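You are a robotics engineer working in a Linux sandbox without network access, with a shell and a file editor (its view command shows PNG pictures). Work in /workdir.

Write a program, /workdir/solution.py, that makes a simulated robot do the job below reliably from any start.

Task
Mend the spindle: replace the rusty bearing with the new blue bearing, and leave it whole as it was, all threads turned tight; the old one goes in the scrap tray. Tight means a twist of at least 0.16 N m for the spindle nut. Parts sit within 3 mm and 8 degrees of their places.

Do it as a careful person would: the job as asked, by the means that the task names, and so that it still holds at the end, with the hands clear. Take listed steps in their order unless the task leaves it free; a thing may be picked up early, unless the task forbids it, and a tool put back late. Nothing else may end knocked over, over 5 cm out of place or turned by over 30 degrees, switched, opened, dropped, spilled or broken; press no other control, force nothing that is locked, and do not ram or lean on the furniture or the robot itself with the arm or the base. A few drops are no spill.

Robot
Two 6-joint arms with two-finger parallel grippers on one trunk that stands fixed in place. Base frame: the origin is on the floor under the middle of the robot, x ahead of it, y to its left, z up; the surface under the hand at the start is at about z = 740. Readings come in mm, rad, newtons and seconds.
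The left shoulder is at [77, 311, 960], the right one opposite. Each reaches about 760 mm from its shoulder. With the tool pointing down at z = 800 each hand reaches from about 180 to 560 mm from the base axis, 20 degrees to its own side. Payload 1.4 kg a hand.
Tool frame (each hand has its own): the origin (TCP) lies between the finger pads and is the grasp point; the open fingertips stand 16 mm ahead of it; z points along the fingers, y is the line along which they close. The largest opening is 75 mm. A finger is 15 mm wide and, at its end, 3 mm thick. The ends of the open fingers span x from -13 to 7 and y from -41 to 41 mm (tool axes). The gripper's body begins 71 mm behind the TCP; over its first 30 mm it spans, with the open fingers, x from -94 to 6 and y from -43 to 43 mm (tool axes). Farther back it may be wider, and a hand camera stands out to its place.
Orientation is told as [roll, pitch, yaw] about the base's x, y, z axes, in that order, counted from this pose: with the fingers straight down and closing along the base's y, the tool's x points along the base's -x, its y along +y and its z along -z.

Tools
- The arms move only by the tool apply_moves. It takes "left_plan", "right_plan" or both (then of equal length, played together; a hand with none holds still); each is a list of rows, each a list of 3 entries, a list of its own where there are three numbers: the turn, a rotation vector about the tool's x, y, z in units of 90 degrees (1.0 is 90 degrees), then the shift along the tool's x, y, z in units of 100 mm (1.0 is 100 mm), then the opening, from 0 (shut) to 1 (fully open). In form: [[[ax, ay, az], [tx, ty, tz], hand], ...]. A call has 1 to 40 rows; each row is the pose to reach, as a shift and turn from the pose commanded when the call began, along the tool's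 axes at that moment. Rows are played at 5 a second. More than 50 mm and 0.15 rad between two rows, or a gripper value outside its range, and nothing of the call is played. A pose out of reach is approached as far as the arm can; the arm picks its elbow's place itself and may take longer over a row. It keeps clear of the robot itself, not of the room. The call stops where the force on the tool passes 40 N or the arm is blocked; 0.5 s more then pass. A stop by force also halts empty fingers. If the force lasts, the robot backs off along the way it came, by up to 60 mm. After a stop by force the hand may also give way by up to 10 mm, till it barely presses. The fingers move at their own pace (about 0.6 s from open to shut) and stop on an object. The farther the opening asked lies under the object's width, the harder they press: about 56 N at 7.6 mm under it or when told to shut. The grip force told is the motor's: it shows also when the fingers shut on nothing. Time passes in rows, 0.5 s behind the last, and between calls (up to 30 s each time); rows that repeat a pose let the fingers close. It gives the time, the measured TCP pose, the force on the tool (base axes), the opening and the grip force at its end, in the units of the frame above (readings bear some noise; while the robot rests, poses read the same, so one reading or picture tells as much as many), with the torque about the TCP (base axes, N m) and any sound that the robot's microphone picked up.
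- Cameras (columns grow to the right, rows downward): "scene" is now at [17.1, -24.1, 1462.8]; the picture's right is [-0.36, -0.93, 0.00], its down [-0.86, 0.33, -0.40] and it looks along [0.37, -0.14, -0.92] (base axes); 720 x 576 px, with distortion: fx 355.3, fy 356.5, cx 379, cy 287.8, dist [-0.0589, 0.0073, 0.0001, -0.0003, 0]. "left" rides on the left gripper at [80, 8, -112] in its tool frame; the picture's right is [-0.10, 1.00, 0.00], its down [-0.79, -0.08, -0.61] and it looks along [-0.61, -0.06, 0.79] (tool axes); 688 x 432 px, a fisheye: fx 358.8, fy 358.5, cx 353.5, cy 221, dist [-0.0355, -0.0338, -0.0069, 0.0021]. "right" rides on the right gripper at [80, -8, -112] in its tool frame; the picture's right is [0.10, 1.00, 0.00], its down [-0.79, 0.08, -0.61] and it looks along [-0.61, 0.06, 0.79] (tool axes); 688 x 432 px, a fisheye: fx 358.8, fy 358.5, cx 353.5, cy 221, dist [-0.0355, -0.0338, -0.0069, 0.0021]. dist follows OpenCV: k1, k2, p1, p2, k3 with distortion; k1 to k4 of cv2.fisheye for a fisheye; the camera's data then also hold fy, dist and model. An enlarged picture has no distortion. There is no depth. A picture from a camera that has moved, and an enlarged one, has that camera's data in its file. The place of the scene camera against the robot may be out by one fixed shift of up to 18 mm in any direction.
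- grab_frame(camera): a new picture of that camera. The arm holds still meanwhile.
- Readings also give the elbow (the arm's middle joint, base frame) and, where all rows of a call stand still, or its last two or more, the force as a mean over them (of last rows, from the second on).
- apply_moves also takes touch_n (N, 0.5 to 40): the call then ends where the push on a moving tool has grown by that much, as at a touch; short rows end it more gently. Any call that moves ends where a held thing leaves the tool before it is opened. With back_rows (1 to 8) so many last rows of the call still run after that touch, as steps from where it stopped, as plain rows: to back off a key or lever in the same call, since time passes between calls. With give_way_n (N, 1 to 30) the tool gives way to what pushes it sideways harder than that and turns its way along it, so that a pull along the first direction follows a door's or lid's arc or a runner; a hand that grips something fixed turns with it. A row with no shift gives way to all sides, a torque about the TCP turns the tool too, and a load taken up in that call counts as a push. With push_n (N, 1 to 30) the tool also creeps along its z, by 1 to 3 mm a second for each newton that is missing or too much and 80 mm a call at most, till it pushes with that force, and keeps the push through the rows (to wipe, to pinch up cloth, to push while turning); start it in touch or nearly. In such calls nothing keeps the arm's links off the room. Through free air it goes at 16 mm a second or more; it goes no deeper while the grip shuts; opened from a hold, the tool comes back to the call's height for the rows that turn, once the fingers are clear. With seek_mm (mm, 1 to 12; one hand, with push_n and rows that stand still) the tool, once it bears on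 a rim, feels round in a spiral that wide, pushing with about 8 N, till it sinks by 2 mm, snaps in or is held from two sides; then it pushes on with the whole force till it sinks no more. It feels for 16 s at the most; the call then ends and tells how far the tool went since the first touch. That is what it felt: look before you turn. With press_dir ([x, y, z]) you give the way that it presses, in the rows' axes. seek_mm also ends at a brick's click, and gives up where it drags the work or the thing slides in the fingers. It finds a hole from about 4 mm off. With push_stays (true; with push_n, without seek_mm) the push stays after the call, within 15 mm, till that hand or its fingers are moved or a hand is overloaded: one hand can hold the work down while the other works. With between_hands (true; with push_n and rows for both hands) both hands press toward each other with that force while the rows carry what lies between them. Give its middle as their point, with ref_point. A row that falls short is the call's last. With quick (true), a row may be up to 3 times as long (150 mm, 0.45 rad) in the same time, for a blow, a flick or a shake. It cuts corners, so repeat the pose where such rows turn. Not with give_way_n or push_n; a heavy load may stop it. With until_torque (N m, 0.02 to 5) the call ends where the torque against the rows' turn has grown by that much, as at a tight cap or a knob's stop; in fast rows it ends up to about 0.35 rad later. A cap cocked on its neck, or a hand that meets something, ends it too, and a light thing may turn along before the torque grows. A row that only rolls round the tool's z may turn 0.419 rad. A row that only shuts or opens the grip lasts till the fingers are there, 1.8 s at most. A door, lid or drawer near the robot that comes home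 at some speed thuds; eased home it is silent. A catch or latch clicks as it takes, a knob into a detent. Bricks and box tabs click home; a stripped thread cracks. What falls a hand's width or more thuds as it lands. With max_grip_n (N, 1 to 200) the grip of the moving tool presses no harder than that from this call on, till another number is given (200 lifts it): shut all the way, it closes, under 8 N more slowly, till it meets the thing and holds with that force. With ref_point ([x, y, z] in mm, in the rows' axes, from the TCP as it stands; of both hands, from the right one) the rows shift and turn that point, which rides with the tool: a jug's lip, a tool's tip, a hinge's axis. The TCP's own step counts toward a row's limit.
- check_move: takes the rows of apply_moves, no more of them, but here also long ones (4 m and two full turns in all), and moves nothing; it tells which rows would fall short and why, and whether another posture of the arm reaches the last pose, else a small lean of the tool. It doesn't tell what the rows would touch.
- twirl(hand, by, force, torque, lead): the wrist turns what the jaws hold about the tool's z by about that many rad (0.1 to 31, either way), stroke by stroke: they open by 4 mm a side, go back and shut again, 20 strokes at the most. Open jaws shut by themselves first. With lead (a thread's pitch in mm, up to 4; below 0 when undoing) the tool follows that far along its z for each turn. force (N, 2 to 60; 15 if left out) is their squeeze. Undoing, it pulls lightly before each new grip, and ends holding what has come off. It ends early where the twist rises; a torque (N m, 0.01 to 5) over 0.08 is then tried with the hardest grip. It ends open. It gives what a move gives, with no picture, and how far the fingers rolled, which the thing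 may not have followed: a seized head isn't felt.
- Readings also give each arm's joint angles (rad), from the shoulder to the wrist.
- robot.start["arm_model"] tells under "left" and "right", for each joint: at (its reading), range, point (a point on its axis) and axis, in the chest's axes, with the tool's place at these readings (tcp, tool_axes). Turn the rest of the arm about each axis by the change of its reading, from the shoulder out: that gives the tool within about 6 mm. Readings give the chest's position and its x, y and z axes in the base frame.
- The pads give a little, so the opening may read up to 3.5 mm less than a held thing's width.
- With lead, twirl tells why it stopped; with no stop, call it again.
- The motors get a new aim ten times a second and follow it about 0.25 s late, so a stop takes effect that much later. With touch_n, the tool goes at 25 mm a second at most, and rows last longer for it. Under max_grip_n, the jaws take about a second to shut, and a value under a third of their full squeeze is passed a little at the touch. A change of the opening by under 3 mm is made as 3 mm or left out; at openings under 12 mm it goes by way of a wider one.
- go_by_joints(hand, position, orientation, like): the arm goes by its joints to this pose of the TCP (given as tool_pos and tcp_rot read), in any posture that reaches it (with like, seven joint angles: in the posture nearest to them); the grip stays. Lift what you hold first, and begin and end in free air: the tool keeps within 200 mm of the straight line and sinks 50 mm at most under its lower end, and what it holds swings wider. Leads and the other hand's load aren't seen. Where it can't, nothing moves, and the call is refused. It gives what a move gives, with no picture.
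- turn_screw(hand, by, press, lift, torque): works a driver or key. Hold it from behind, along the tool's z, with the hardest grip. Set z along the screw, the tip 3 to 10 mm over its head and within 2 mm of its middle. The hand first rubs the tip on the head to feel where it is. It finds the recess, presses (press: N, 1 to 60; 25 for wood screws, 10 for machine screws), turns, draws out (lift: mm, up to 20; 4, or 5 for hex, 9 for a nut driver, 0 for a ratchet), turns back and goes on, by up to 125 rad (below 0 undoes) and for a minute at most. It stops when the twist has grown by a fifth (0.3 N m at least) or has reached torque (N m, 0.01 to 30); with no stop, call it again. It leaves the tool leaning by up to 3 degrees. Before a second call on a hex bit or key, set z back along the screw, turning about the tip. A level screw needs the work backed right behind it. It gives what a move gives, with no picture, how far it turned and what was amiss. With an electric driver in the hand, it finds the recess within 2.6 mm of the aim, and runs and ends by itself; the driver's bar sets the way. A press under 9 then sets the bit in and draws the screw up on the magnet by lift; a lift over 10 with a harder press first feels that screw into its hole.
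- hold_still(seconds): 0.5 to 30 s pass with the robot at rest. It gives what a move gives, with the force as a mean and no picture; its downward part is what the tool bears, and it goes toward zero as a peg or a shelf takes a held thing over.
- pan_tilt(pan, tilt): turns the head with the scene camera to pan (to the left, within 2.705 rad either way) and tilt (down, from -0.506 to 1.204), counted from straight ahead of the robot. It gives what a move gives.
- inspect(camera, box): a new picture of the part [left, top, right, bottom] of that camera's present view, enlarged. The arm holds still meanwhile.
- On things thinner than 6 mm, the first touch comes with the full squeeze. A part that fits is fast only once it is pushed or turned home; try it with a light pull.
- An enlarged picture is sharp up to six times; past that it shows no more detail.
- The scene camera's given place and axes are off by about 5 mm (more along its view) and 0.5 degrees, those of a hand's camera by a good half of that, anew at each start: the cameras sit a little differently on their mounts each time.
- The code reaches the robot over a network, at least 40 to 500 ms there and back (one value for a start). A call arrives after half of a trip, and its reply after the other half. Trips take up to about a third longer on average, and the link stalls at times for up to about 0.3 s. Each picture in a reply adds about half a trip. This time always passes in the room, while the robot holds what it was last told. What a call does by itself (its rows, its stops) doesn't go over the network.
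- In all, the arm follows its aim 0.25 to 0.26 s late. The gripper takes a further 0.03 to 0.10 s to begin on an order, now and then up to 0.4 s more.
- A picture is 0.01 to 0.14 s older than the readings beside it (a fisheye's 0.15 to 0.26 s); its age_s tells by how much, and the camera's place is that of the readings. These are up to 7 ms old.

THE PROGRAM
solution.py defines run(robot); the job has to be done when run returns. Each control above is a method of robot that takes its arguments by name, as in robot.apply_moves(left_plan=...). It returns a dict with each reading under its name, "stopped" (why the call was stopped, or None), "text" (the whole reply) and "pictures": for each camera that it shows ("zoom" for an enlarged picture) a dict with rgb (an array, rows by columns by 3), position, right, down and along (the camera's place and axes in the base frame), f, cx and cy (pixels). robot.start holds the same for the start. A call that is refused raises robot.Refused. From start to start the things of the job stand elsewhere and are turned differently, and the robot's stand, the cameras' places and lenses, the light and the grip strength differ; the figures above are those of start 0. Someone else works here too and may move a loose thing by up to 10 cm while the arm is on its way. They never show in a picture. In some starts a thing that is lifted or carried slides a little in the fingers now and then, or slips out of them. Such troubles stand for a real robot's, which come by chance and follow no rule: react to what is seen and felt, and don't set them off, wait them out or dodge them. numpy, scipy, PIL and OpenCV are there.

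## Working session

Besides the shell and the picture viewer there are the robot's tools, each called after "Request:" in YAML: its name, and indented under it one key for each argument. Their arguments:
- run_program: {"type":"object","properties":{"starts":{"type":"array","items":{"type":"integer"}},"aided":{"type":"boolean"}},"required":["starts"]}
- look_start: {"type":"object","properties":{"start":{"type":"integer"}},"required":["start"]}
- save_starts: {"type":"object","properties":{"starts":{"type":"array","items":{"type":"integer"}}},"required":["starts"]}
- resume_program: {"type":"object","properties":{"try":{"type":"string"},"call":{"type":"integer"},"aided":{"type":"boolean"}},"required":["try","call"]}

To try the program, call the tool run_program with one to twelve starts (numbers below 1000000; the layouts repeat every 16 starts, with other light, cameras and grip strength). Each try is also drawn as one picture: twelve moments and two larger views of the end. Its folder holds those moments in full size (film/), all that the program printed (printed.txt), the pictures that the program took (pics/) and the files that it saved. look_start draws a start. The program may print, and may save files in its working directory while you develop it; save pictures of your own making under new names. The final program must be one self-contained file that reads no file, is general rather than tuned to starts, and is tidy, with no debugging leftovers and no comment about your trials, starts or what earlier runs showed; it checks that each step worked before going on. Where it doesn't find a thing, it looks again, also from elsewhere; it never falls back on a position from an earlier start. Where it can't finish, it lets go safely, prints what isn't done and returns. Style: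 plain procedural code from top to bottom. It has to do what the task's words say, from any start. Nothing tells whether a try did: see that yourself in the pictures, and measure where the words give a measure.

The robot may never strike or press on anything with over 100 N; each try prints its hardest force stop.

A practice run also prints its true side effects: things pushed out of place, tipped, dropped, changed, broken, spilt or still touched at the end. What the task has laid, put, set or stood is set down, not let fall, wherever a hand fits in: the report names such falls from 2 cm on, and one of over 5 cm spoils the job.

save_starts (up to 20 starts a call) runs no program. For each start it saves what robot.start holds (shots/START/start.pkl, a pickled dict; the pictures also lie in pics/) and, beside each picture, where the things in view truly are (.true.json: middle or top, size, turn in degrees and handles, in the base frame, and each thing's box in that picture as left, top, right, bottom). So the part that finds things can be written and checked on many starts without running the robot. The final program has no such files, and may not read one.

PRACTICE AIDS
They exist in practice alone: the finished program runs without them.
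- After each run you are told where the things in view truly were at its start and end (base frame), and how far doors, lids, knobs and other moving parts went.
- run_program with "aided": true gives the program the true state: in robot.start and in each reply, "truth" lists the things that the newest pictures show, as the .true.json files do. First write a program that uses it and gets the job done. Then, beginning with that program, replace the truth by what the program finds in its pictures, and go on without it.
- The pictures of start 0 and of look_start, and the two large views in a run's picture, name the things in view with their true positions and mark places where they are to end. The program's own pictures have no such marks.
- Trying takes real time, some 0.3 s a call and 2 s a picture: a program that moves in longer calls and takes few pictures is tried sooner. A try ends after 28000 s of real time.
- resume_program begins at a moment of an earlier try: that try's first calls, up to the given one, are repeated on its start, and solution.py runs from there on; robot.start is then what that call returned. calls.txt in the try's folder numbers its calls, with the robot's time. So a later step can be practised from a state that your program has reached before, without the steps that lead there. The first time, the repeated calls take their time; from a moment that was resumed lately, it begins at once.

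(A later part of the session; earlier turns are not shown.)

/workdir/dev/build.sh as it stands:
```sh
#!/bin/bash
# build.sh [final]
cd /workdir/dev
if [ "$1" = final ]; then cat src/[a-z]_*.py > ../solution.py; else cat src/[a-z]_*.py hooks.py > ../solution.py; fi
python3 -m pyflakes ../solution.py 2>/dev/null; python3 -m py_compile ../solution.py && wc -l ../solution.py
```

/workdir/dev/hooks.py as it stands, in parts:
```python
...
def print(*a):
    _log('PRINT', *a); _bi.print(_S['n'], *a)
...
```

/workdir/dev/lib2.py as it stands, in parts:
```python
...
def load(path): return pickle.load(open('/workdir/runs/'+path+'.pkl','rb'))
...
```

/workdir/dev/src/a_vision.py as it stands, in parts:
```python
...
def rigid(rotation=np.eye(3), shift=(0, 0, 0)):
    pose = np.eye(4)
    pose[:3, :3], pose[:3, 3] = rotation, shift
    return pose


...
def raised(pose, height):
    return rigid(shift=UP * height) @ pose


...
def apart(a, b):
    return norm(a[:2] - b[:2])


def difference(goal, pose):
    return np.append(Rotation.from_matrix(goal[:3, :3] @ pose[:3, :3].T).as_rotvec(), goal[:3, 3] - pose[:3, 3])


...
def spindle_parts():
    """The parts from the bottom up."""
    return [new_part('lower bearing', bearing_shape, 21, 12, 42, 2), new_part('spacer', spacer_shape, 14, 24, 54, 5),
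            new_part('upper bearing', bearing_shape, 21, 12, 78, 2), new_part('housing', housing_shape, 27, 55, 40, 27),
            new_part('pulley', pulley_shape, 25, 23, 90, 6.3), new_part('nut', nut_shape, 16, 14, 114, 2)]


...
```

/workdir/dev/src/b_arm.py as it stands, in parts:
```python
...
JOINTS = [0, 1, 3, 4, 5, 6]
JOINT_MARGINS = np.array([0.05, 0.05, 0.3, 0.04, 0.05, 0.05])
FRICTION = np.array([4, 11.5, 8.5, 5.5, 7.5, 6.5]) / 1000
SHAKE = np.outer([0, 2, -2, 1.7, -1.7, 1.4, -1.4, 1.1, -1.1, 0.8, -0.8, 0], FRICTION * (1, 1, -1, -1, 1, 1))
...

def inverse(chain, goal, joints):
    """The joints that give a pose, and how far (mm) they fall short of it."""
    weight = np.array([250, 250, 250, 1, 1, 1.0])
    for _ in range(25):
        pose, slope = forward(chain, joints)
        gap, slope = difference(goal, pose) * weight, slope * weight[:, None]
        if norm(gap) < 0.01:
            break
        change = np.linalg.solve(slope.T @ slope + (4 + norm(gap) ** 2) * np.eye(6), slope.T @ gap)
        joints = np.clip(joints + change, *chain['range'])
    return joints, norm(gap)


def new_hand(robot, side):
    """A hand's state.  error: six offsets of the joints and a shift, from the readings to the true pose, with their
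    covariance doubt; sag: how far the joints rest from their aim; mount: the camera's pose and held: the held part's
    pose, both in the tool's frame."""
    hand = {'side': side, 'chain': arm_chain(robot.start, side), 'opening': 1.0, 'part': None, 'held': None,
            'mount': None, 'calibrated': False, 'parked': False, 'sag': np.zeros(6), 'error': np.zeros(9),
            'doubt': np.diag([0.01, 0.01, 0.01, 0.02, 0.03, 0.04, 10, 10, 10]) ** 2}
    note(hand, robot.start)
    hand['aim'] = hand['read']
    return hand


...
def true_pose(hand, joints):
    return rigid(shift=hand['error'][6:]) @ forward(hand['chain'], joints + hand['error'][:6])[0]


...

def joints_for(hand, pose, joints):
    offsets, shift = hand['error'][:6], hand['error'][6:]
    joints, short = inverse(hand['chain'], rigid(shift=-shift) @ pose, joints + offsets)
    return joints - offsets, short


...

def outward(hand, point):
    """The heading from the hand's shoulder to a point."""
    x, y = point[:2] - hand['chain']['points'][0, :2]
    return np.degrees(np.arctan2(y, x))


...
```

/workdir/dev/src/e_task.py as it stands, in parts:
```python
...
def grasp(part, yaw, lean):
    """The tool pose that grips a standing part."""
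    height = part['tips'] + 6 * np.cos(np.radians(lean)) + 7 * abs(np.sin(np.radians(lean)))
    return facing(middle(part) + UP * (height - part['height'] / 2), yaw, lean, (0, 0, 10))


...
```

```bash
cd /workdir/dev; cat src/e_task.py; cat hooks.py
```

```text
# ---------------------------------------------------------------- planning grips and places

def opening_for(part):
    return min(WIDEST, 2 * part['radius'] + 22)


def grasp(part, yaw, lean):
    """The tool pose that grips a standing part."""
    height = part['tips'] + 6 * np.cos(np.radians(lean)) + 7 * abs(np.sin(np.radians(lean)))
    return facing(middle(part) + UP * (height - part['height'] / 2), yaw, lean, (0, 0, 10))


def room_for(job, hand, part, spot):
    """What a hand has to clear when it takes or leaves a part at a spot."""
    at_shaft = apart(spot, job['place'][:3, 3]) < 12
    line_of_sight = np.linspace((80, 0, -112), (20, 0, -28), 10)
    return {'hand': hand, 'part': part, 'air': airspace(job), 'ground': heights(job, 6, part, not at_shaft),
            'gripper': np.vstack([gripper_points(opening_for(part)), line_of_sight])}


def has_room(room, pose, held):
    if shortfall(room['ground'], pose, room['gripper']) > 1:
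        return False
    points = np.vstack([room['gripper'], apply(held, room['part']['block'])])
    return reachable(room['hand'], pose, hovering(room['air'], pose, points))


def set_down_pose(room, held, goal, keyed=False):
    """A tool pose that stands the held part at the goal, turned at will or, if keyed, by half a turn at most."""
    pose = goal @ inv(held)
    away = wrapped(outward(room['hand'], goal[:3, 3]) - heading(pose))
    turns = [a for a in (0, 180) if abs(wrapped(away - a)) < 50] if keyed else [away + yaw for yaw in YAWS]
    return next((one for one in (spun(pose, goal[:3, 3], a) for a in turns) if has_room(room, one, held)), None)


def goal_for(job, part, target):
    return raised(job['tray'], TRAY_FLOOR) if target == 'tray' else raised(job['place'], part['seat'])


def plan_grip(job, hand, part, target):
    """A grip on a part that also serves to bring it to the target; None if the hand has none."""
    spot, goal = middle(part), goal_for(job, part, target)
    here, there = room_for(job, hand, part, spot), room_for(job, hand, part, goal[:3, 3])
    if target == 'spindle' and hand is not job['hands'][0]:
        return None
    for yaw, lean in sorted(itertools.product(YAWS, LEANS), key=lambda way: abs(way[0]) / 4 + abs(way[1] - 16)):
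        grip = grasp(part, outward(hand, spot) + yaw, lean)
        held = inv(grip) @ part['pose']
        if has_room(here, grip, held):
            keyed = target == 'spindle' and part['name'] == 'pulley'
            if target == 'aside' or set_down_pose(there, held, goal, keyed) is not None:
                return grip
    return None


def plan(job, part, target):
    """The hand and the grip for a part, and whether they get it to the target or only to another place on the bench."""
    hands = job['hands'][:1] if on_shaft(job, part) else job['hands']
    for aim in dict.fromkeys((target, 'aside')):
        for hand in hands:
            grip = plan_grip(job, hand, part, aim)
            if grip is not None:
                return hand, grip, aim
    raise Unfinished(f"no hand gets at the {part['name']}")


def plan_site(job, hand, shared):
    """The tool pose that stands the held part on a bare site near the spindle, if shared within both hands' reach."""
    part, centre = hand['part'], job['place'][:3, 3]
    room = room_for(job, hand, part, np.zeros(3))
    free = depth_in(job['bare'] & (heights(job, 0) < job['level'] + 1))
    cost = norm(MAP - centre[:2], axis=2) + 1.5 * np.maximum(0, 110 - depth_in(job['bench']))
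    cost += 0.4 * norm(MAP - ((300, 0) if shared else (350, 1.2 * hand['chain']['points'][0, 1])), axis=2)
    cost[(free < 58) | (norm(MAP - centre[:2], axis=2) < 120)] = np.inf
    for _ in range(60):
        if not np.isfinite(cost.min()):
            break
        site = np.append(MAP[np.unravel_index(cost.argmin(), cost.shape)], job['level'])
        cost[norm(MAP - site[:2], axis=2) < 25] = np.inf
        takers = job['hands'] if shared else []
        if all(reachable(one, *[facing(site + z * UP, outward(one, site), 20) for z in (15, 90)]) for one in takers):
            pose = set_down_pose(room, hand['held'], rigid(shift=site))
            if pose is not None:
                return pose
    raise Unfinished(f"there's no room to lay the {part['name']} down")


# ---------------------------------------------------------------- taking and leaving parts

def close_on(job, hand, part):
    held = inv(where(hand)) @ part['pose']
    jaws(job['robot'], hand, 0)
    if abs(hand['width'] - (2 * part['radius'] - 1.2)) > 2.6:
        jaws(job['robot'], hand, opening_for(part))
        raise Mishap(f"the fingers missed the {part['name']}")
    held[1, 3] -= apply(held, UP * part['height'] / 2)[1]
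    hand.update(part=part, held=held)
    part['seated'] = False


def let_go(job, hand):
    part, hand['part'] = hand['part'], None
    part['pose'] = where(hand) @ hand['held']
    jaws(job['robot'], hand, opening_for(part))
    return part


def take(job, hand, part, grip):
    """Goes down on a part, looks once more and grips it."""
    travel(job, hand, grip)
    before = middle(part)
    settle(job['robot'], hand, raised(grip, 8), 2)
    look_at(job, hand, part)
    settle(job['robot'], hand, rigid(shift=middle(part) - before) @ grip, 1.2)
    close_on(job, hand, part)


def leave(job, hand):
    """Lets go of the part, draws the fingers back and sees where it stands."""
    part = let_go(job, hand)
    hand['sag'] = np.zeros(6)
    move(job['robot'], hand, raised(where(hand), 20), 8, shake=True)
    look_at(job, hand, part)


def set_down(job, hand, pose):
    settle(job['robot'], hand, raised(pose, 12), 2.5)
    touch_down(job['robot'], hand, pose)
    if where(hand)[2, 3] > pose[2, 3] + 8:
        raise Mishap(f"something is in the way of the {hand['part']['name']}")
    leave(job, hand)


def lay_aside(job, hand, shared=False):
    travel(job, hand, where(hand))
    check_hold(job, hand, photo(job, hand))
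    for _ in range(5):
        pose = plan_site(job, hand, shared)
        site = (pose @ hand['held'])[:3, 3]
        travel(job, hand, pose)
        if looks_bare(job, hand, site):
            return set_down(job, hand, pose)
        job['bare'] &= norm(MAP - site[:2], axis=2) > 40
    raise Mishap('every site is taken')


def tray_pose(job, hand):
    goal = goal_for(job, hand['part'], 'tray')
    pose = set_down_pose(room_for(job, hand, hand['part'], goal[:3, 3]), hand['held'], goal)
    if pose is None:
        raise Mishap("the hand doesn't get into the tray")
    return pose


def lay_in_tray(job, hand):
    travel(job, hand, raised(tray_pose(job, hand), 100))
    check_hold(job, hand, photo(job, hand))
    picture = job['robot'].grab_frame(camera=hand['side'])['pictures'][hand['side']]
    pose, share = fit(picture, eye(hand), TRAY, job['tray'], [0.02, 0.02, 0.15, 20, 20, 4], screens(job, hand), 50)
    if share < SHOWS:
        job['tray'] = None
        raise Mishap("the tray isn't where it was")
    job['tray'] = rigid(turn(UP * np.radians(heading(pose))), pose[:3, 3])
    pose = tray_pose(job, hand)
    travel(job, hand, pose)
    set_down(job, hand, pose)


# ---------------------------------------------------------------- work at the spindle

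def foot_height(job, hand):
    return (where(hand) @ hand['held'])[2, 3] - job['level']


def on_axis(job, hand, height, yaw):
    """The tool pose that holds the part upright on the shaft's axis, with its foot at a height and the tool at a yaw."""
    pose = raised(job['place'], height) @ inv(hand['held'])
    return spun(pose, job['place'][:3, 3], wrapped(yaw - heading(pose)))


def keyed_yaw(job, hand):
    """The tool's yaw at which the held part goes on; for the pulley, that at which its flats match the shaft's."""
    yaw = outward(hand, job['place'][:3, 3])
    if hand['part']['name'] == 'pulley':
        yaw += wrapped(heading(job['place'] @ inv(hand['held'])) - yaw, 180)
    return yaw


def line_up(job, hand, height, swing=0.0):
    """Brings the held part onto the shaft's axis, by the part and the spindle in one picture."""
    settle(job['robot'], hand, on_axis(job, hand, height, keyed_yaw(job, hand) + swing), 2)
    picture = photo(job, hand)
    check_hold(job, hand, picture)
    sight(job, hand, picture)
    settle(job['robot'], hand, on_axis(job, hand, height, keyed_yaw(job, hand) + swing))


def come_over(job, hand, swing=0.0):
    travel(job, hand, where(hand))
    check_hold(job, hand, photo(job, hand))
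    travel(job, hand, on_axis(job, hand, SHAFT_TOP + 10, keyed_yaw(job, hand) + swing))
    line_up(job, hand, SHAFT_TOP + 7, swing)


def slide_on(job, hand):
    """Lowers the held part down the shaft in shaken steps, and lines it up anew wherever it catches."""
    seat = hand['part']['seat']
    come_over(job, hand)
    for swing in (0, 0, 2.5, -2.5, 5, -5, 8, -8):
        yaw, before = keyed_yaw(job, hand) + swing, np.inf
        while foot_height(job, hand) < before - 2:
            before = foot_height(job, hand)
            move(job['robot'], hand, on_axis(job, hand, max(before - 13, seat - 7), yaw), 4, shake=True)
        if foot_height(job, hand) < seat + 2:
            return leave(job, hand)
        line_up(job, hand, foot_height(job, hand) + 8)
    raise Mishap(f"the {hand['part']['name']} doesn't slide home")


def swing_for(job, hand, pose):
    """How far the tool, leaning as in a pose, can swing round the shaft either way from outward."""
    centre = job['place'][:3, 3]
    ground, points = heights(job, 8, spindle=False), gripper_points(56)
    pose = spun(pose, centre, outward(hand, centre) - heading(pose))
    for swing in (90, 75, 60, 45, 30, 15):
        poses = [spun(pose, centre, degrees, rise) for degrees in np.linspace(-swing, swing, 7) for rise in (-6, 12)]
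        if all(shortfall(ground, one, points) < 0 for one in poses) and reachable(hand, *poses):
            return swing
    return 0


def plan_strokes(job, hand, nut):
    """The lean at which the hand swings farthest round the nut, and that swing."""
    swing, lean = max(((swing_for(job, hand, grasp(nut, 0, lean)), lean) for lean in (11, 14, 8, 17, 20, 25)),
                      key=lambda way: way[0])
    if not swing:
        raise Unfinished("the hand can't turn the nut")
    return swing, lean


def grip_nut(job, hand, nut, yaw, lean, look):
    """Swings the open fingers round the nut to a yaw and grips it there."""
    centre = job['place'][:3, 3]
    start = raised(grasp(nut, heading(where(hand)), lean), 3)
    ahead = outward(hand, centre)
    play(job['robot'], hand, line(where(hand), start, 8) + arc(start, centre, yaw - ahead - wrapped(heading(start) - ahead)))
    if look:
        settle(job['robot'], hand, raised(grasp(nut, yaw, lean), 4), 2)
        look_at(job, hand, nut)
        nut['pose'] = raised(job['place'], nut['pose'][2, 3] - job['level'])
    settle(job['robot'], hand, grasp(nut, yaw, lean), 1.2)
    close_on(job, hand, nut)


def comes_off(job, hand):
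    """Pulls lightly at the held nut, and tells whether it follows."""
    before = where(hand)
    move(job['robot'], hand, raised(before, 9), 4, shake=True)
    return where(hand)[2, 3] > before[2, 3] + 5.5


def release_nut(job, hand, height):
    nut = let_go(job, hand)
    nut['pose'] = raised(job['place'], np.clip(height, nut['seat'], SHAFT_TOP))


def unscrew(job, hand, nut):
    """Turns the nut, stroke by stroke, until it comes away in the fingers."""
    centre = job['place'][:3, 3]
    swing, lean = plan_strokes(job, hand, nut)
    first, rise = outward(hand, centre) - swing, PITCH * swing / 180
    travel(job, hand, grasp(nut, first, lean))
    for stroke in range(2000 // swing):
        grip_nut(job, hand, nut, first, lean, stroke % 4 == 0)
        height = nut['pose'][2, 3] - job['level'] + rise
        play(job['robot'], hand, arc(grasp(nut, first, lean), centre, 2 * swing, rise))
        if height > nut['seat'] + 6 and comes_off(job, hand):
            return
        release_nut(job, hand, height)
    raise Mishap("the nut doesn't come off")


def start_thread(job, hand):
    """Presses the held nut on the end of the shaft and turns it until the thread holds it."""
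    centre, swing = job['place'][:3, 3], swing_for(job, hand, on_axis(job, hand, SHAFT_TOP, 0))
    come_over(job, hand, swing)
    for _ in range(4):
        pose = on_axis(job, hand, SHAFT_TOP - 7, outward(hand, centre) + swing)
        move(job['robot'], hand, pose, 3, shake=True)
        play(job['robot'], hand, arc(pose, centre, -2 * swing), until_torque=0.25)
        if not comes_off(job, hand):
            return release_nut(job, hand, SHAFT_TOP - 1)
        line_up(job, hand, SHAFT_TOP + 7, swing)
    raise Mishap("the nut doesn't catch the thread")


def screw_down(job, hand, nut):
    """Runs the nut down and turns it on in small steps until the twist, less the wrist's own friction, is firm."""
    centre = job['place'][:3, 3]
    swing, lean = plan_strokes(job, hand, nut)
    first, drop, friction = outward(hand, centre) + swing, PITCH * swing / 180, [0.1]
    travel(job, hand, grasp(nut, first, lean))
    for stroke in range(2000 // swing):
        grip_nut(job, hand, nut, first, lean, stroke % 4 == 0)
        height, pose = nut['pose'][2, 3] - job['level'] - drop, raised(grasp(nut, first, lean), -2)
        if play(job['robot'], hand, arc(pose, centre, -2 * swing, -drop), until_torque=0.15):
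            done = (first - heading(where(hand)) + 20) % 360 - 20
            for degrees in np.arange(done + 2, min(done + 60, 2 * swing), 2):
                play(job['robot'], hand, [spun(pose, centre, -degrees, -drop)])
                if hand['twist'] > np.median(friction) + FIRM_TWIST:
                    return leave(job, hand)
        else:
            friction.append(hand['twist'])
        release_nut(job, hand, height)
    raise Mishap("the nut doesn't get tight")


# ---------------------------------------------------------------- the job

FIRM_TWIST = 0.3


def has_arrived(job, part, target):
    if target == 'spindle':
        return part['seated'] or part['name'] == 'nut' and on_shaft(job, part)
    if target == 'tray':
        return (np.abs(apply(inv(job['tray']), middle(part))) < (60, 40, 30)).all()
    return apart(middle(part), job['place'][:3, 3]) > 100


def ready(job, hand, part):
    """Makes room for a hand, brings it over a part with open fingers and looks at the part."""
    make_room(job, hand)
    if not hand['calibrated']:
        calibrate(job, hand)
    jaws(job['robot'], hand, opening_for(part))


def carry(job, part, target):
    """Takes a part to the target, or to a site from which it can be taken there."""
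    hand, grip, aim = plan(job, part, target)
    ready(job, hand, part)
    travel(job, hand, grip)
    look_at(job, hand, part, close=False)
    if part['name'] == 'nut' and on_shaft(job, part):
        unscrew(job, hand, part)
    else:
        chosen, grip, aim = plan(job, part, target)
        if chosen is not hand:
            return
        take(job, hand, part, grip)
    if aim == 'aside':
        lay_aside(job, hand, shared=target == 'tray' or hand is not job['hands'][0])
    elif aim == 'tray':
        lay_in_tray(job, hand)
    elif part['name'] == 'nut':
        start_thread(job, hand)
    else:
        slide_on(job, hand)


def persist(job, part, step, *arguments):
    """Repeats a step with a part until it says that it is done, and puts things in order after each mishap."""
    for _ in range(9):
        try:
            for hand in job['hands']:
                if hand['part']:
                    lay_aside(job, hand)
            if part['lost']:
                seek(job, part)
            if step(job, part, *arguments):
                return
        except Mishap as mishap:
            print('Trying again:', mishap)
            for hand in job['hands']:
                if not hand['part'] and hand['opening'] == 0:
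                    jaws(job['robot'], hand, opening_for(part))
    raise Unfinished(f"the {part['name']} gave trouble again and again")


def bring(job, part, target):
    if target == 'tray' and job['tray'] is None:
        survey(job)
        if job['tray'] is None:
            raise Mishap('the tray is nowhere to be seen')
    if not has_arrived(job, part, target):
        carry(job, part, target)
    return has_arrived(job, part, target)


def examine(job, bearing):
    hand = job['hands'][0]
    travel(job, hand, plan(job, bearing, 'aside')[1])
    picture = look_at(job, hand, bearing)
    bearing['rusty'] = is_rusty(job, picture, eye(hand), bearing, bearing['pose'])
    return True


def fasten(job, nut):
    if not bring(job, nut, 'spindle'):
        return False
    ready(job, job['hands'][0], nut)
    screw_down(job, job['hands'][0], nut)
    if not nut['seated']:
        print('The nut jammed above its seat.')
        persist(job, nut, bring, 'aside')
    return nut['seated']


def take_stock(job):
    """Finds the spindle, the tray and the new bearing, turning the head where it has to."""
    new = new_part('new bearing', bearing_shape, 21, 12, 0, 2)
    new['lost'] = True
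    for hand in job['hands']:
        park(job, hand)
    for pan, nod in ((0.2, 1.05), (-0.3, 1.0), (0.6, 1.0), (0.0, 0.8)):
        job['robot'].pan_tilt(pan=pan, tilt=nod)
        if find_spindle(job, scene_picture(job)):
            job['parts'] = job['parts'][:6] + [new]
            for part in job['parts'][:6]:
                part['pose'] = raised(job['place'], part['seat'])
            survey(job)
            if job['tray'] is not None and job['bench'] is not None:
                job['hands'].sort(key=lambda hand: apart(hand['chain']['points'][0], job['place'][:3, 3]))
                return new
    raise Unfinished("the spindle and the scrap tray aren't both to be seen")


def mend(job):
    new = take_stock(job)
    persist(job, new, lambda job, part: True)
    removed = []
    for part in reversed(job['parts'][:6]):
        if 'bearing' in part['name']:
            persist(job, part, examine)
        if part['rusty']:
            persist(job, part, bring, 'tray')
            job['to do'].pop(0)
            new['seat'] = part['seat']
            break
        if part['name'] == 'lower bearing':
            print('Neither bearing looks rusty.')
            new = None
            break
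        persist(job, part, bring, 'aside')
        removed.append(part)
    for part in ([new] if new else []) + removed[:0:-1]:
        persist(job, part, bring, 'spindle')
    job['to do'].remove('the spindle is not built up')
    persist(job, removed[0], fasten)
    job['to do'].remove('the nut is not tight')


def withdraw(job):
    """Sets down whatever is still held and takes the hands clear."""
    for hand in job['hands']:
        try:
            if hand['part']:
                try:
                    lay_aside(job, hand)
                except Unfinished:
                    touch_down(job['robot'], hand, where(hand))
                    let_go(job, hand)
            park(job, hand)
        except (Mishap, job['robot'].Refused) as trouble:
            print(f"The {hand['side']} hand stays where it is:", trouble)


def run(robot):
    parts = spindle_parts()
    for part in parts:
        part['seated'] = True
    job = {'robot': robot, 'hands': [new_hand(robot, side) for side in ('left', 'right')], 'parts': parts, 'place': None,
           'tray': None, 'bench': None,
           'to do': ['the rusty bearing is not in the tray', 'the spindle is not built up', 'the nut is not tight']}
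    try:
        mend(job)
    except (Mishap, Unfinished, robot.Refused) as trouble:
        print('Giving up:', trouble)
    withdraw(job)
    print('Not done: ' + '; '.join(job['to do']) if job['to do'] else 'The spindle is mended.')


# ======== development hooks
import pickle as _pk, functools as _ft, time as _tm, sys as _sys, traceback as _tb, builtins as _bi
np.set_printoptions(precision=1, suppress=True, linewidth=200)
_LOG = open('log.txt', 'w'); _S = dict(depth=0, n=0, clock=0, job=None, truth={}, rec=[])
def _log(*a):
    _bi.print(f"{_S['n']:4d} {_S['clock']:6.1f}", ' ' * _S['depth'], *a, file=_LOG); _LOG.flush()
def print(*a):
    _log('PRINT', *a); _bi.print(_S['n'], *a)
def _rv(T): return np.degrees(Rotation.from_matrix(T[:3, :3]).as_rotvec())
def _rel(T):
    j = _S['job']; return T[:3, 3] - j['place'][:3, 3] if j and j['place'] is not None else T[:3, 3]
def _hs(h):
    w = where(h); e = Rotation.from_matrix(w[:3, :3] @ DOWN).as_euler('xyz', degrees=True)
    s = f"{h['side'][0]} {_rel(w)} {e} w{h['width']} tw{h['twist']}"
    if h['part']:
        f = w @ h['held']; s += f" foot {_rel(f)} tilt {tilt(f):.1f} yaw {heading(f):.1f}"
    return s
class _Robot:
    def __init__(s, r): s.r = r; s.start = r.start; s.Refused = r.Refused
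    def __getattr__(s, name):
        def call(**kw):
            reply = getattr(s.r, name)(**kw); _S['n'] += 1; _S['clock'] = reply.get('clock', _S['clock'])
            if reply.get('stopped'): _log('STOP', reply['stopped'][:110])
            for k in reply:
                if 'sound' in k or 'heard' in k: _log('SOUND', reply[k])
            for t in reply.get('truth', []):
                if 'centre' in t:
                    v = (tuple(t['centre']), t.get('yaw'), t.get('tilt'))
                    if _S['truth'].get(t['name']) != v: _log('      truth', t['name'], *v)
                    _S['truth'][t['name']] = v
            keep = {k: v for k, v in reply.items() if k != 'truth'}; keep['pictures'] = {c: {**p, 'rgb': None} for c, p in reply.get('pictures', {}).items()}
            if not getattr(s.r, 'offline', False): _pk.dump((name, kw, keep), _S['file']); _S['file'].flush()
            return reply
        return call
def _wrap(name, after=None, enter=True):
    f = globals()[name]
    @_ft.wraps(f)
    def g(*a, **k):
        tag = ' '.join(x['name'] if isinstance(x, dict) and 'name' in x else x['side'] if isinstance(x, dict) and 'side' in x else x if isinstance(x, str) else '' for x in a).strip()
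        if enter: _log(name, tag); _S['depth'] += 1
        n = _S['n']
        try: r = f(*a, **k)
        finally: _S['depth'] -= enter
        if after: _log(name, after(r, _S['n'] - n, *a, **k))
        return r
    globals()[name] = g
for _n in 'calibrate survey seek take leave set_down lay_aside lay_in_tray line_up slide_on unscrew start_thread screw_down carry examine fasten'.split(): _wrap(_n)
_wrap('travel', lambda r, n, job, h, goal: _hs(h), False)
_wrap('settle', lambda r, n, robot, h, goal, *a, **k: f"n{n} miss {difference(goal, where(h))[3:]} " + _hs(h), False)
_wrap('touch_down', lambda r, n, robot, h, goal: f"n{n} " + _hs(h), False)
_wrap('jaws', lambda r, n, robot, h, *a, **k: _hs(h), False)
_wrap('comes_off', lambda r, n, job, h: f"{r} " + _hs(h), False)
_wrap('is_rusty', lambda r, n, *a: r, False)
_wrap('looks_bare', lambda r, n, *a: r, False)
_wrap('plan_strokes', lambda r, n, *a: r, False)
_wrap('plan', lambda r, n, *a: f"{r[0]['side']} {_rel(r[1])} {Rotation.from_matrix(r[1][:3, :3] @ DOWN).as_euler('xyz', degrees=True)} {r[2]}", False)
_wrap('note_pose', lambda r, n, job, p, pose: f"{p['name']} {_rel(pose)} tilt {tilt(pose):.1f} yaw {heading(pose):.1f} seated {p['seated']}", False)
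_wrap('recognise', lambda r, n, job, p, *a: f"{p['name']} {r[1]:.2f} " + ('' if r[0] is None else f"{_rel(r[0])} tilt {tilt(r[0]):.0f}"), False)
_play0 = play
def play(robot, hand, poses, shake=False, **options):
    r = _play0(robot, hand, poses, shake, **options)
    who = [_sys._getframe(k).f_code.co_name for k in (1, 2)]
    if set(who) & {'slide_on', 'screw_down', 'start_thread', 'unscrew'} and 'grip_nut' not in who: _log('play', r, _hs(hand))
    return r
_fit0 = fit
def fit(picture, camera, body, guess, *a, **k):
    pose, share = _fit0(picture, camera, body, guess, *a, **k)
    who = _sys._getframe(1).f_code.co_name
    if who == '<genexpr>': who = _sys._getframe(3).f_code.co_name
    if who not in ('<listcomp>', 'recognise', 'find_spindle'):
        _log('  fit', who, f"{share:.2f}", 'shift', pose[:3, 3] - guess[:3, 3], 'turn', _rv(pose @ inv(guess)))
    if 'on_fit' in _S: _S['on_fit'](who, picture, camera, body, pose, share, a)
    return pose, share
_mend0 = mend
def mend(job):
    _S['job'] = job
    return _mend0(job)
_run0 = run
def run(robot):
    if not getattr(robot, 'offline', False):
        _S['file'] = open('rec.pkl', 'wb'); _pk.dump({k: v for k, v in robot.start.items() if k != 'pictures'}, _S['file'])
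    t = _tm.time(); c = _tm.process_time()
    try: _run0(_Robot(robot))
    except Exception:
        _log(_tb.format_exc()); _bi.print('CRASH', _tb.format_exc()[-400:])
    _bi.print('calls', _S['n'], 'clock', _S['clock'], 'real', round(_tm.time() - t), 'cpu', round(_tm.process_time() - c))
```

```bash
cd /workdir/dev; cat t_plan.py surveys.py replay.py dbg.py; ls /workdir; ls /workdir/tries 2>/dev/null | tail; bash build.sh
```

```text
import sys,time,glob,pickle
exec(''.join(open(f).read() for f in sorted(glob.glob('/workdir/dev/src/[a-z]_*.py'))))
from surveys import survey as stored, SP, BL, TR
np.set_printoptions(precision=0,suppress=True,linewidth=170)
class R:
    def inspect(self,camera,box):
        c=np.array([(box[0]+box[2])/2,(box[1]+box[3])/2])
        for i,b in ((4,(240,200,480,392)),(2,(60,120,420,408)),(3,(300,120,660,408))):
            if b[0]+35<c[0]<b[2]-35 and b[1]+35<c[1]<b[3]-35: return {'pictures':{'zoom':self.p[i]}}
        return {'pictures':{'zoom':self.p[1]}}
    def grab_frame(self,camera): return {'pictures':{'scene':self.p[0]}}
    def pan_tilt(self,**k): pass
def eul(T): return Rotation.from_matrix(T[:3,:3]@DOWN).as_euler('xyz',degrees=True)
def mk(s):
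    r=R(); r.p=stored(s); r.start=pickle.load(open(f'/workdir/shots/{s}/start.pkl','rb'))
    parts=spindle_parts()
    for p in parts: p['seated']=True
    job={'robot':r,'hands':[new_hand(r,x) for x in ('left','right')],'parts':parts,'place':None,'tray':None,'bench':None}
    for h in job['hands']: h['parked']=True
    new=take_stock(job)
    return job,new
if __name__=='__main__':
  for s in map(int,sys.argv[1:]):
    t=time.time(); job,new=mk(s); L=job['hands'][0]
    print('==',s,'new',None if new['lost'] else middle(new)[:2]-BL[s],'strokes',plan_strokes(job,L,job['parts'][5]),'views',[viewpoint(job,h,job['place'][:3,3]+60*UP) is not None for h in job['hands']])
    if new['lost']: new['pose']=rigid(shift=(*BL[s],job['level'])); new['lost']=False
    out=[]
    def do(p,target):
        for k in range(3):
            h,g,aim=plan(job,p,target); h['part']=p; h['held']=inv(g)@p['pose']; p['seated']=False
            if aim=='aside': q=plan_site(job,h,target!='aside'); p['pose']=q@h['held']
            else: p['pose']=goal_for(job,p,target)
            h['part']=None
            out.append(f"{p['name'][:3]}:{h['side'][0]}{wrapped(heading(g)-outward(h,g[:3,3])):.0f}/{-eul(g)[1]:.0f}>"+(str(p['pose'][:2,3]) if aim=='aside' else aim[0]))
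            if aim==target: return
    try:
        for p in job['parts'][5:0:-1]: do(p,'aside')
        do(job['parts'][0],'tray'); new['seat']=42
        for p in [new]+job['parts'][1:6]: do(p,'spindle')
    except Unfinished as e: out.append(str(e))
    print('  ',' '.join(out),round(time.time()-t))
import pickle,glob,os
def survey(s):
    f=sorted(glob.glob(f'/workdir/runs/02[123]_start{s}/survey.pkl'))[-1]
    return pickle.load(open(f,'rb'))[0]
SP={0:(380,50),1:(430,200),2:(530,200),3:(480,250),4:(530,100),5:(380,100),6:(430,150),7:(480,200),8:(430,150),9:(530,150),10:(430,150),11:(530,250),12:(480,200),13:(430,50),14:(480,200),15:(430,100)}
BL={0:(273,11),1:(526,247),2:(427,198),3:(386,203),4:(556,-224),5:(445,32),6:(349,61),7:(507,-89),8:(319,76),9:(604,-10),10:(307,163),11:(429,-46),12:(509,-71),13:(317,-33),14:(417,10),15:(358,-95)}
TR={0:(432,-107,-133),1:(510,-100,-90),2:(514,55,179),3:(516,45,-175),4:(385,-54,-86),5:(460,-200,-90),6:(422,-117,-13),7:(369,81,84),8:(477,-2,113),9:(452,-153,62),10:(406,-132,-153),11:(449,113,-169),12:(361,125,-53),13:(494,-81,-13),14:(560,-100,-90),15:(510,-200,-90)}
"""replay(run, until, source=None): runs the run's own solution.py on its recorded replies up to call `until`; returns its globals."""
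import pickle,os,sys,numpy as np,cv2,glob
class Halt(BaseException): pass
class Refused(Exception): pass
def records(run):
    f=open(f'/workdir/runs/{run}/rec.pkl','rb'); start=pickle.load(f); recs=[]
    while True:
        try: recs.append(pickle.load(f))
        except EOFError: return start,recs
def unpack(reply,files):
    reply=dict(reply); reply['pictures']={c:{**p,'rgb':cv2.imread(files.pop(0))[...,::-1].copy()} for c,p in reply['pictures'].items()}; return reply
class Fake:
    offline=True; Refused=Refused
    def __init__(s,run,until,watch=None): s.start,s.recs=records(run); s.n=0; s.files=sorted(glob.glob(f'/workdir/runs/{run}/pics/*.png'),key=lambda f:int(os.path.basename(f).split('_')[0]))[3:]; s.until=until; s.watch=watch
    def __getattr__(s,name):
        def call(**kw):
            if s.n>=min(s.until,len(s.recs)): raise Halt
            rn,rk,reply=s.recs[s.n]; s.n+=1
            assert rn==name,(s.n,rn,name)
            if s.watch: s.watch(s.n,name,kw,reply)
            return unpack(reply,s.files)
        return call
def replay(run,until,watch=None,on_fit=None,patch=''):
    os.makedirs('/tmp/rp',exist_ok=True); os.chdir('/tmp/rp')
    G={}; replay.G=G
    exec(compile(open(f'/workdir/runs/{run}/solution.py').read()+patch,'sol','exec'),G)
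    if on_fit: G['_S']['on_fit']=on_fit
    try: G['run'](Fake(run,until,watch))
    except Halt: pass
    return G
import json
from PIL import Image
from vis import *
np.set_printoptions(precision=2, suppress=True, linewidth=160)
def load(path):
    path=path.replace('.png','').replace('.json','')
    p=json.load(open(path+'.json'))
    for k in ('position','right','down','along','dist'):
        if k in p: p[k]=np.array(p[k],float)
    p['rgb']=np.array(Image.open(path+'.png').convert('RGB'))
    return p
def overlay(p,items,screens=(),gain=1.0,s=1):
    im=np.clip(255*(p['rgb']/255.)**gain,0,255).astype(np.uint8)
    if s!=1: im=cv2.resize(im,None,fx=s,fy=s,interpolation=cv2.INTER_CUBIC)
    for body,pose in items:
        scale=p['f']/np.linalg.norm(pose[:3,3])
        _,uv,_=visible_edges(p,body,pose,screens,7/scale)
        for u in uv: cv2.circle(im,tuple(np.round(((u+.5)*s-.5)*16).astype(int)),14,(255,255,0),-1,cv2.LINE_AA,4)
    return im
def mont(ims,cols,path='/tmp/a.png',maxw=1500):
    h=max(i.shape[0] for i in ims); w=max(i.shape[1] for i in ims)
    rows=(len(ims)+cols-1)//cols
    M=np.zeros((h*rows,w*cols,3),np.uint8)
    for k,i in enumerate(ims): M[(k//cols)*h:(k//cols)*h+i.shape[0],(k%cols)*w:(k%cols)*w+i.shape[1]]=i
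    if M.shape[1]>maxw: M=cv2.resize(M,None,fx=maxw/M.shape[1],fy=maxw/M.shape[1],interpolation=cv2.INTER_AREA)
    Image.fromarray(M).save(path)
def rv(T): return np.degrees(Rot.from_matrix(T[:3,:3]).as_rotvec())
__pycache__
dev
pics
runs
shots
solution.py
start0
1587 ../solution.py
```

```bash
cd /workdir/dev; cat > t_reach.py <<'EOF'
import sys,pickle
exec(''.join(open(f).read() for f in sorted(__import__('glob').glob('/workdir/dev/src/[a-z]_*.py'))))
np.set_printoptions(precision=2,suppress=True,linewidth=170)
class R: pass
r=R(); r.start=pickle.load(open('/workdir/shots/4/start.pkl','rb'))
h=new_hand(r,'left'); nut=spindle_parts()[5]
for xy in [(530,100),(530,250),(480,200),(430,50),(380,50)]:
    nut['pose']=rigid(shift=(*xy,740+118))
    print(xy, 'dist',round(apart(h['chain']['points'][0],np.array(xy))))
    for lean in (5,11,17,25):
        row=[]
        for sw in (-90,-60,-30,0,30,60,90):
            j,s=joints_for(h,grasp(nut,outward(h,np.array(xy))+sw,lean),h['chain']['at'])
            row.append(f"{j[2]:.2f}/{j[3]:.2f}/{j[5]:.1f}" + ('!' if s>0.5 else ' '))
        print('  lean',lean,' '.join(row))
EOF
python3 t_reach.py; grep -v truth /workdir/runs/025_start4/log.txt | head -70 | cut -c1-190
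```

```text
(530, 100) dist 511
  lean 5 0.34/1.54/-1.5! 0.26/1.54/-1.0! 0.03/1.54/-0.5! 0.03/1.54/0.0! 0.21/1.54/0.5! 0.26/1.54/1.0! 0.34/1.54/1.5!
  lean 11 0.35/1.54/-1.6! 0.40/1.47/-1.0  0.47/1.37/-0.5  0.49/1.33/0.0  0.47/1.37/0.5  0.40/1.47/1.0  0.35/1.54/1.6!
  lean 17 0.35/1.54/-1.6! 0.71/1.27/-1.0  0.87/1.08/-0.5  0.92/1.02/0.0  0.87/1.08/0.5  0.71/1.27/1.0  0.35/1.54/1.6!
  lean 25 0.35/1.54/-1.6! 0.93/1.11/-1.1  1.17/0.82/-0.5  1.25/0.72/0.0  1.17/0.82/0.5  0.93/1.11/1.1  0.35/1.54/1.6!
(530, 250) dist 473
  lean 5 0.99/1.28/-1.5  0.87/1.29/-1.0  0.77/1.31/-0.5  0.73/1.32/0.0  0.77/1.31/0.5  0.87/1.29/1.0  0.99/1.28/1.5 
  lean 11 0.99/1.29/-1.6  1.01/1.18/-1.0  1.03/1.11/-0.5  1.03/1.08/0.0  1.03/1.11/0.5  1.01/1.18/1.0  0.99/1.29/1.6 
  lean 17 0.98/1.31/-1.6  1.13/1.08/-1.0  1.22/0.93/-0.5  1.26/0.87/0.0  1.22/0.93/0.5  1.13/1.08/1.0  0.98/1.31/1.6 
  lean 25 0.95/1.34/-1.7  1.26/0.97/-1.1  1.45/0.71/-0.5  1.51/0.62/0.0  1.45/0.71/0.5  1.26/0.97/1.1  0.95/1.34/1.7 
(480, 200) dist 432
  lean 5 1.32/1.14/-1.5  1.25/1.13/-1.0  1.19/1.12/-0.5  1.16/1.12/0.0  1.19/1.12/0.5  1.25/1.13/1.0  1.32/1.14/1.5 
  lean 11 1.32/1.15/-1.5  1.34/1.04/-1.0  1.35/0.97/-0.5  1.36/0.94/0.0  1.35/0.97/0.5  1.34/1.04/1.0  1.32/1.15/1.5 
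  lean 17 1.32/1.16/-1.6  1.43/0.96/-1.0  1.50/0.82/-0.5  1.53/0.77/0.0  1.50/0.82/0.5  1.42/0.96/1.0  1.31/1.16/1.6 
  lean 25 1.30/1.19/-1.7  1.53/0.86/-1.1  1.68/0.63/-0.5  1.74/0.54/0.0  1.68/0.63/0.5  1.53/0.86/1.1  1.30/1.19/1.7 
(430, 50) dist 447
  lean 5 1.22/1.18/-1.5  1.13/1.18/-1.0  1.06/1.18/-0.5  1.03/1.18/0.0  1.06/1.18/0.5  1.13/1.18/1.0  1.22/1.18/1.5 
  lean 11 1.21/1.19/-1.5  1.23/1.09/-1.0  1.25/1.01/-0.5  1.25/0.99/0.0  1.25/1.01/0.5  1.23/1.09/1.0  1.21/1.19/1.5 
  lean 17 1.21/1.21/-1.6  1.33/1.00/-1.0  1.41/0.86/-0.5  1.44/0.80/0.0  1.41/0.86/0.5  1.33/1.00/1.0  1.21/1.21/1.6 
  lean 25 1.19/1.24/-1.7  1.44/0.90/-1.1  1.60/0.65/-0.5  1.66/0.57/0.0  1.60/0.65/0.5  1.44/0.90/1.1  1.19/1.24/1.7 
(380, 50) dist 406
  lean 5 1.49/1.07/-1.5  1.42/1.06/-1.0  1.37/1.05/-0.5  1.35/1.05/0.0  1.37/1.05/0.5  1.42/1.06/1.0  1.49/1.07/1.5 
  lean 11 1.49/1.08/-1.5  1.50/0.98/-1.0  1.52/0.91/-0.5  1.52/0.88/0.0  1.52/0.91/0.5  1.50/0.98/1.0  1.49/1.08/1.5 
  lean 17 1.48/1.10/-1.6  1.58/0.91/-1.0  1.65/0.77/-0.5  1.67/0.72/0.0  1.65/0.77/0.5  1.58/0.91/1.0  1.48/1.10/1.6 
  lean 25 1.47/1.13/-1.7  1.67/0.82/-1.1  1.82/0.59/-0.5  1.86/0.51/0.0  1.81/0.59/0.5  1.67/0.82/1.1  1.47/1.13/1.7 
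   5    6.2  survey 
   7    6.2   is_rusty False
   7    6.2   recognise new bearing 0.69 [  26.7 -323.1   -0.3] tilt 1
   7    6.2   note_pose new bearing [  26.7 -323.1   -0.3] tilt 0.6 yaw 0.0 seated False
   7    6.2  carry nut aside
   7    6.2   plan left [ -2.4   1.  133.3] [ -0.  -15.  -22.9] aside
   7    6.2   calibrate left
   8   20.6    travel l [-68.3  28.8 186.6] [ -0.1 -14.8 -22.9] w75.1 tw0.03
   9   20.6      fit calibrate 0.94 shift [-2.1  2.7  2. ] turn [-0.  0.  0.]
  10   20.6      fit sight 0.48 shift [  3.1 -16.9  -8.7] turn [-1.7 -0.  -4.3]
  11   27.1    travel l [-71.8 -19.4 184.8] [  0.4 -14.4  17.2] w75.1 tw0.03
  12   27.1      fit sight 0.78 shift [ 6.3 -3.1 -0.1] turn [-0.4 -3.   0.1]
  13   33.8    travel l [-35.   65.  183.5] [ -0.4 -14.7 -63. ] w75.1 tw0.03
  14   33.8      fit sight 0.74 shift [4.8 0.8 1.4] turn [-0.6 -2.5  0.1]
  15   36.8   jaws l [-32.4  62.5 183.6] [ -1.8 -13.4 -62.8] w54.4 tw0.01
  16   41.4   travel l [ -3.1   0.4 154.9] [ -0.1 -14.9 -22.9] w54.4 tw0.01
  17   41.4     fit sight 0.76 shift [2.4 0.  1.6] turn [ 0.2 -0.7  0.1]
  17   41.4     fit look_at 0.77 shift [-0.1  0.1  0.2] turn [-0.2 -0.1 -0. ]
  17   41.4   note_pose nut [ -0.1   0.1 114.2] tilt 0.2 yaw 0.4 seated True
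  17   41.4   unscrew left nut
  17   41.4    plan_strokes (90, 11)
  18   48.7    travel l [ 20.1  -7.2 154.9] [   5.2  -11.  -114. ] w54.4 tw0.05
  21   57.0    settle n2 miss [0.9 0.1 2.1] l [ -0.3   1.8 135.2] [  -0.2  -11.1 -113. ] w54.4 tw0.0
  22   57.0      fit sight 0.69 shift [ 2.5 -0.8  0.1] turn [ 0.   0.3 -0.3]
  22   57.0      fit look_at 0.72 shift [0.5 0.3 0.8] turn [-0.1  0.1 -0. ]
  22   57.0    note_pose nut [  0.4   0.5 115. ] tilt 0.3 yaw 0.4 seated True
  27   74.2    settle n5 miss [-0.1  0.3 -2.6] l [  0.9   1.5 136.6] [   0.2  -11.  -112.8] w54.4 tw0.05
  28   76.5    jaws l [  1.8   1.4 135.9] [   0.3  -11.  -112.5] w30.9 tw0.05
  29   82.9    play False l [  0.1  -1.  136.4] [ -0.4 -11.5  66.7] w30.3 tw-0.08 foot [  1.    0.6 114.8] tilt 0.8 yaw 179.8
  30   84.5    jaws l [  0.4  -1.6 135. ] [ -0.4 -11.5  66.5] w54.4 tw-0.02
  37  111.0    settle n6 miss [ 1.1  0.  -0.4] l [ -0.3   1.7 135.3] [  -0.2  -11.  -112.6] w54.4 tw0.03
  38  113.4    jaws l [  1.4   0.7 133.7] [   0.1  -11.  -112.6] w30.6 tw0.01
  39  119.8    play False l [  0.4  -2.  134.6] [ -0.2 -11.2  66.9] w30.6 tw-0.1 foot [  1.1  -0.6 115.2] tilt 0.2 yaw 179.9
  40  121.5    jaws l [ -0.7  -2.9 134. ] [ -0.1 -11.2  66.8] w53.4 tw-0.01
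  44  137.9    settle n3 miss [-0.9  0.3 -1.6] l [  1.7   1.5 137.3] [   0.5  -11.  -113. ] w53.4 tw0.05
  45  140.2    jaws l [  0.7   1.3 138.3] [   0.5  -11.  -112.5] w30.3 tw0.06
  46  146.7    play False l [ -1.3  -1.3 136.7] [  0.2 -11.4  65.2] w30.3 tw-0.11 foot [ -0.4   0.6 116.1] tilt 0.5 yaw 178.5
  47  148.4    jaws l [ -0.7  -2.2 138.2] [ -0.1 -11.4  65.3] w54.4 tw0.0
  49  158.5    settle n1 miss [ 0.6  0.3 -1.4] l [  0.1   1.5 138.1] [   0.2  -11.1 -113. ] w54.4 tw-0.02
  50  160.8    jaws l [  1.    1.3 135.1] [   0.3  -11.  -113.1] w30.6 tw0.02
  51  167.5    play False l [ -1.4  -2.1 135.2] [  0.1 -11.1  66.7] w30.6 tw-0.03 foot [ -0.8  -0.7 114.7] tilt 0.1 yaw -179.9
  52  169.2    jaws l [  1.   -3.6 138.5] [ -0.7 -11.1  66.7] w53.4 tw-0.03
  62  207.1  PRINT Trying again: the left hand doesn't get to its place
  62  207.1  carry nut aside
  62  207.1   plan left [ -2.4   1.  137.7] [ -0.  -15.  -22.9] aside
  63  208.6   jaws l [ 13.   -3.9 141.8] [   3.   -11.  -111.1] w53.7 tw0.07
  64  209.9   STOP stopped in row 3 (left hand): the force on the tool passed its limit at 46 N (the readings are from after the 
  64  209.9  PRINT Trying again: the left hand met something
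  64  209.9  carry nut aside
  64  209.9   plan left [ -2.4   1.  137.7] [ -0.  -15.  -22.9] aside
  65  211.5   jaws l [ 14.2  -4.1 136.9] [   2.8  -10.9 -108. ] w54.4 tw-0.06
  66  212.8   STOP stopped in row 3 (left hand): the force on the tool passed its limit at 40 N (the readings are from after the 
  66  212.8  PRINT Trying again: the left hand met something
  66  212.8  carry nut aside
  66  212.8   plan left [ -2.4   1.  137.7] [ -0.  -15.  -22.9] aside
  67  214.4   jaws l [ 15.1  -3.  134.2] [   2.6  -11.  -106.4] w54.7 tw-0.13
  68  215.8   STOP stopped in row 2 (left hand): the force on the tool passed its limit at 40 N (the readings are from after the 
  68  215.8  PRINT Trying again: the left hand met something
  68  215.8  carry nut aside
  68  215.8   plan left [ -2.4   1.  137.7] [ -0.  -15.  -22.9] aside
  69  217.2   jaws l [ 15.8  -1.7 133.4] [   2.5  -10.7 -103.2] w55.1 tw-0.08
  70  218.7   STOP stopped in row 3 (left hand): the force on the tool passed its limit at 41 N (the readings are from after the 
  70  218.7  PRINT Trying again: the left hand met something
  70  218.7  carry nut aside
  70  218.7   plan left [ -2.4   1.  137.7] [ -0.  -15.  -22.9] aside
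  71  220.2   jaws l [ 14.3  -2.5 133.2] [   2.2  -10.9 -102.5] w54.1 tw0.09
  72  221.7   STOP stopped in row 2 (left hand): the force on the tool passed its limit at 41 N (the readings are from after the 
  72  221.7  PRINT Trying again: the left hand met something
  72  221.7  carry nut aside
  72  221.7   plan left [ -2.4   1.  137.7] [ -0.  -15.  -22.9] aside
```

```bash
cd /workdir/dev; python3 - <<'EOF'
import re
p='src/b_arm.py'; s=open(p).read()
s=s.replace("JOINT_MARGINS = np.array([0.05, 0.05, 0.3, 0.04, 0.05, 0.05])\n",
"MOVING_MARGINS = np.array([0.04, 0.04, 0.35, 0.04, 0.04, 0.04])\nPLANNING_MARGINS = np.array([0.12, 0.12, 0.6, 0.13, 0.12, 0.12])\n")
a=s.index("def inverse("); b=s.index("def new_hand")
s=s[:a]+'''def inverse(chain, goal, joints, limits=(-9, 9)):
    """The joints that give a pose, and how far (mm) they fall short.  At the limits, the tool keeps its place and leans."""
    weight = np.array([50, 50, 50, 1, 1, 1.0])
    for _ in range(40):
        pose, slope = forward(chain, joints)
        gap, slope = difference(goal, pose) * weight, slope * weight[:, None]
        beyond = joints - np.clip(joints, *limits)
        stiffness = 1e7 * (beyond != 0)
        change = np.linalg.solve(slope.T @ slope + np.diag(stiffness + 1 + 0.3 * norm(gap) ** 2),
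                                 slope.T @ gap - stiffness * beyond)
        joints = joints + change
        if norm(change) < 2e-4:
            break
    return joints, norm(gap)


'''+s[b:]
a=s.index("def joints_for("); b=s.index("def outward")
s=s[:a]+'''def joints_for(hand, pose, joints, margins=MOVING_MARGINS):
    offsets, shift = hand['error'][:6], hand['error'][6:]
    limits = hand['chain']['range'] + offsets + np.outer((1, -1), margins)
    joints, short = inverse(hand['chain'], rigid(shift=-shift) @ pose, joints + offsets, limits)
    return joints - offsets, short


def reachable(hand, *poses):
    joints = hand['chain']['at']
    for pose in poses:
        joints, short = joints_for(hand, pose, joints, PLANNING_MARGINS)
        if short > 0.2:
            return False
    return True


'''+s[b:]
open(p,'w').write(s)
EOF
cat > t_ik.py <<'EOF'
import sys,pickle,time
exec(''.join(open(f).read() for f in sorted(__import__('glob').glob('/workdir/dev/src/[a-z]_*.py'))))
np.set_printoptions(precision=2,suppress=True,linewidth=170)
class R: pass
r=R(); r.start=pickle.load(open('/workdir/shots/4/start.pkl','rb'))
rng=np.random.default_rng(0)
cnt=[0]; f0=forward
def forward(*a): cnt[0]+=1; return f0(*a)
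for side in ('left','right'):
  h=new_hand(r,side); lo,hi=h['chain']['range']; bad=0; n=0; it=[]
  while n<400:
    q=rng.uniform(lo+PLANNING_MARGINS,hi-PLANNING_MARGINS); T=f0(h['chain'],q)[0]
    if T[2,2]>-0.65 or not 745<T[2,3]<1050 or T[0,3]<200 or abs(T[1,3])>500: continue
    n+=1; cnt[0]=0; j,s=joints_for(h,T,h['chain']['at'],PLANNING_MARGINS); it.append(cnt[0])
    if s>0.2 or norm(j-q)>0.01: bad+=1; print(q,j,s,T[:3,3]) if bad<5 else 0
  print(side,bad,np.mean(it),max(it))
h=new_hand(r,'left'); nut=spindle_parts()[5]; nut['pose']=rigid(shift=(530,100,740+118))
for up in (0,20,60,120):
  for sw in (0,60,90):
    g=raised(grasp(nut,outward(h,nut['pose'][:3,3])+sw,11),up); cnt[0]=0; j,s=joints_for(h,g,h['chain']['at']); d=difference(g,true_pose(h,j)); print(up,sw,j,np.degrees(d[:3]),d[3:],cnt[0])
EOF
python3 t_ik.py
```

```text
[ 1.46 -0.27  2.31  0.59  2.1  -1.87] [0.49 0.34 2.17 1.41 0.15 1.94] 76.84770673359007 [213.19  12.03 994.05]
left 1 7.6075 12
right 0 6.945 9
0 0 [0.4  1.13 0.49 1.33 1.57 0.  ] [0. 0. 0.] [ 0. -0.  0.] 11
0 60 [0.39 1.17 0.4  1.47 1.74 1.02] [0. 0. 0.] [ 0. -0.  0.] 12
0 90 [0.38 1.12 0.5  1.5  1.76 1.55] [0.49 1.08 0.06] [ 0.15 -0.07  0.08] 11
20 0 [0.4  1.14 0.38 1.41 1.57 0.  ] [0.37 0.88 0.  ] [ 0.16 -0.07  0.06] 9
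20 60 [0.39 1.14 0.38 1.49 1.73 1.02] [0.6  1.37 0.02] [ 0.24 -0.1   0.1 ] 11
20 90 [0.38 1.07 0.52 1.5  1.76 1.55] [1.22 2.67 0.16] [ 0.35 -0.17  0.21] 10
60 0 [0.4  1.06 0.38 1.42 1.57 0.  ] [1.82 4.28 0.  ] [ 0.74 -0.31  0.38] 9
60 60 [0.39 1.05 0.41 1.5  1.73 1.02] [2.14 4.87 0.19] [ 0.69 -0.31  0.44] 11
60 90 [0.38 0.98 0.54 1.5  1.76 1.54] [2.84 6.27 0.4 ] [ 0.76 -0.37  0.57] 12
120 0 [0.4  0.94 0.38 1.43 1.57 0.  ] [ 4.52 10.62  0.  ] [ 1.71 -0.73  1.17] 10
120 60 [0.38 0.93 0.41 1.5  1.73 1.01] [ 4.88 11.21  0.43] [ 1.47 -0.67  1.21] 11
120 90 [0.38 0.86 0.54 1.5  1.75 1.54] [ 5.6  12.59  0.8 ] [ 1.4  -0.68  1.34] 13
```

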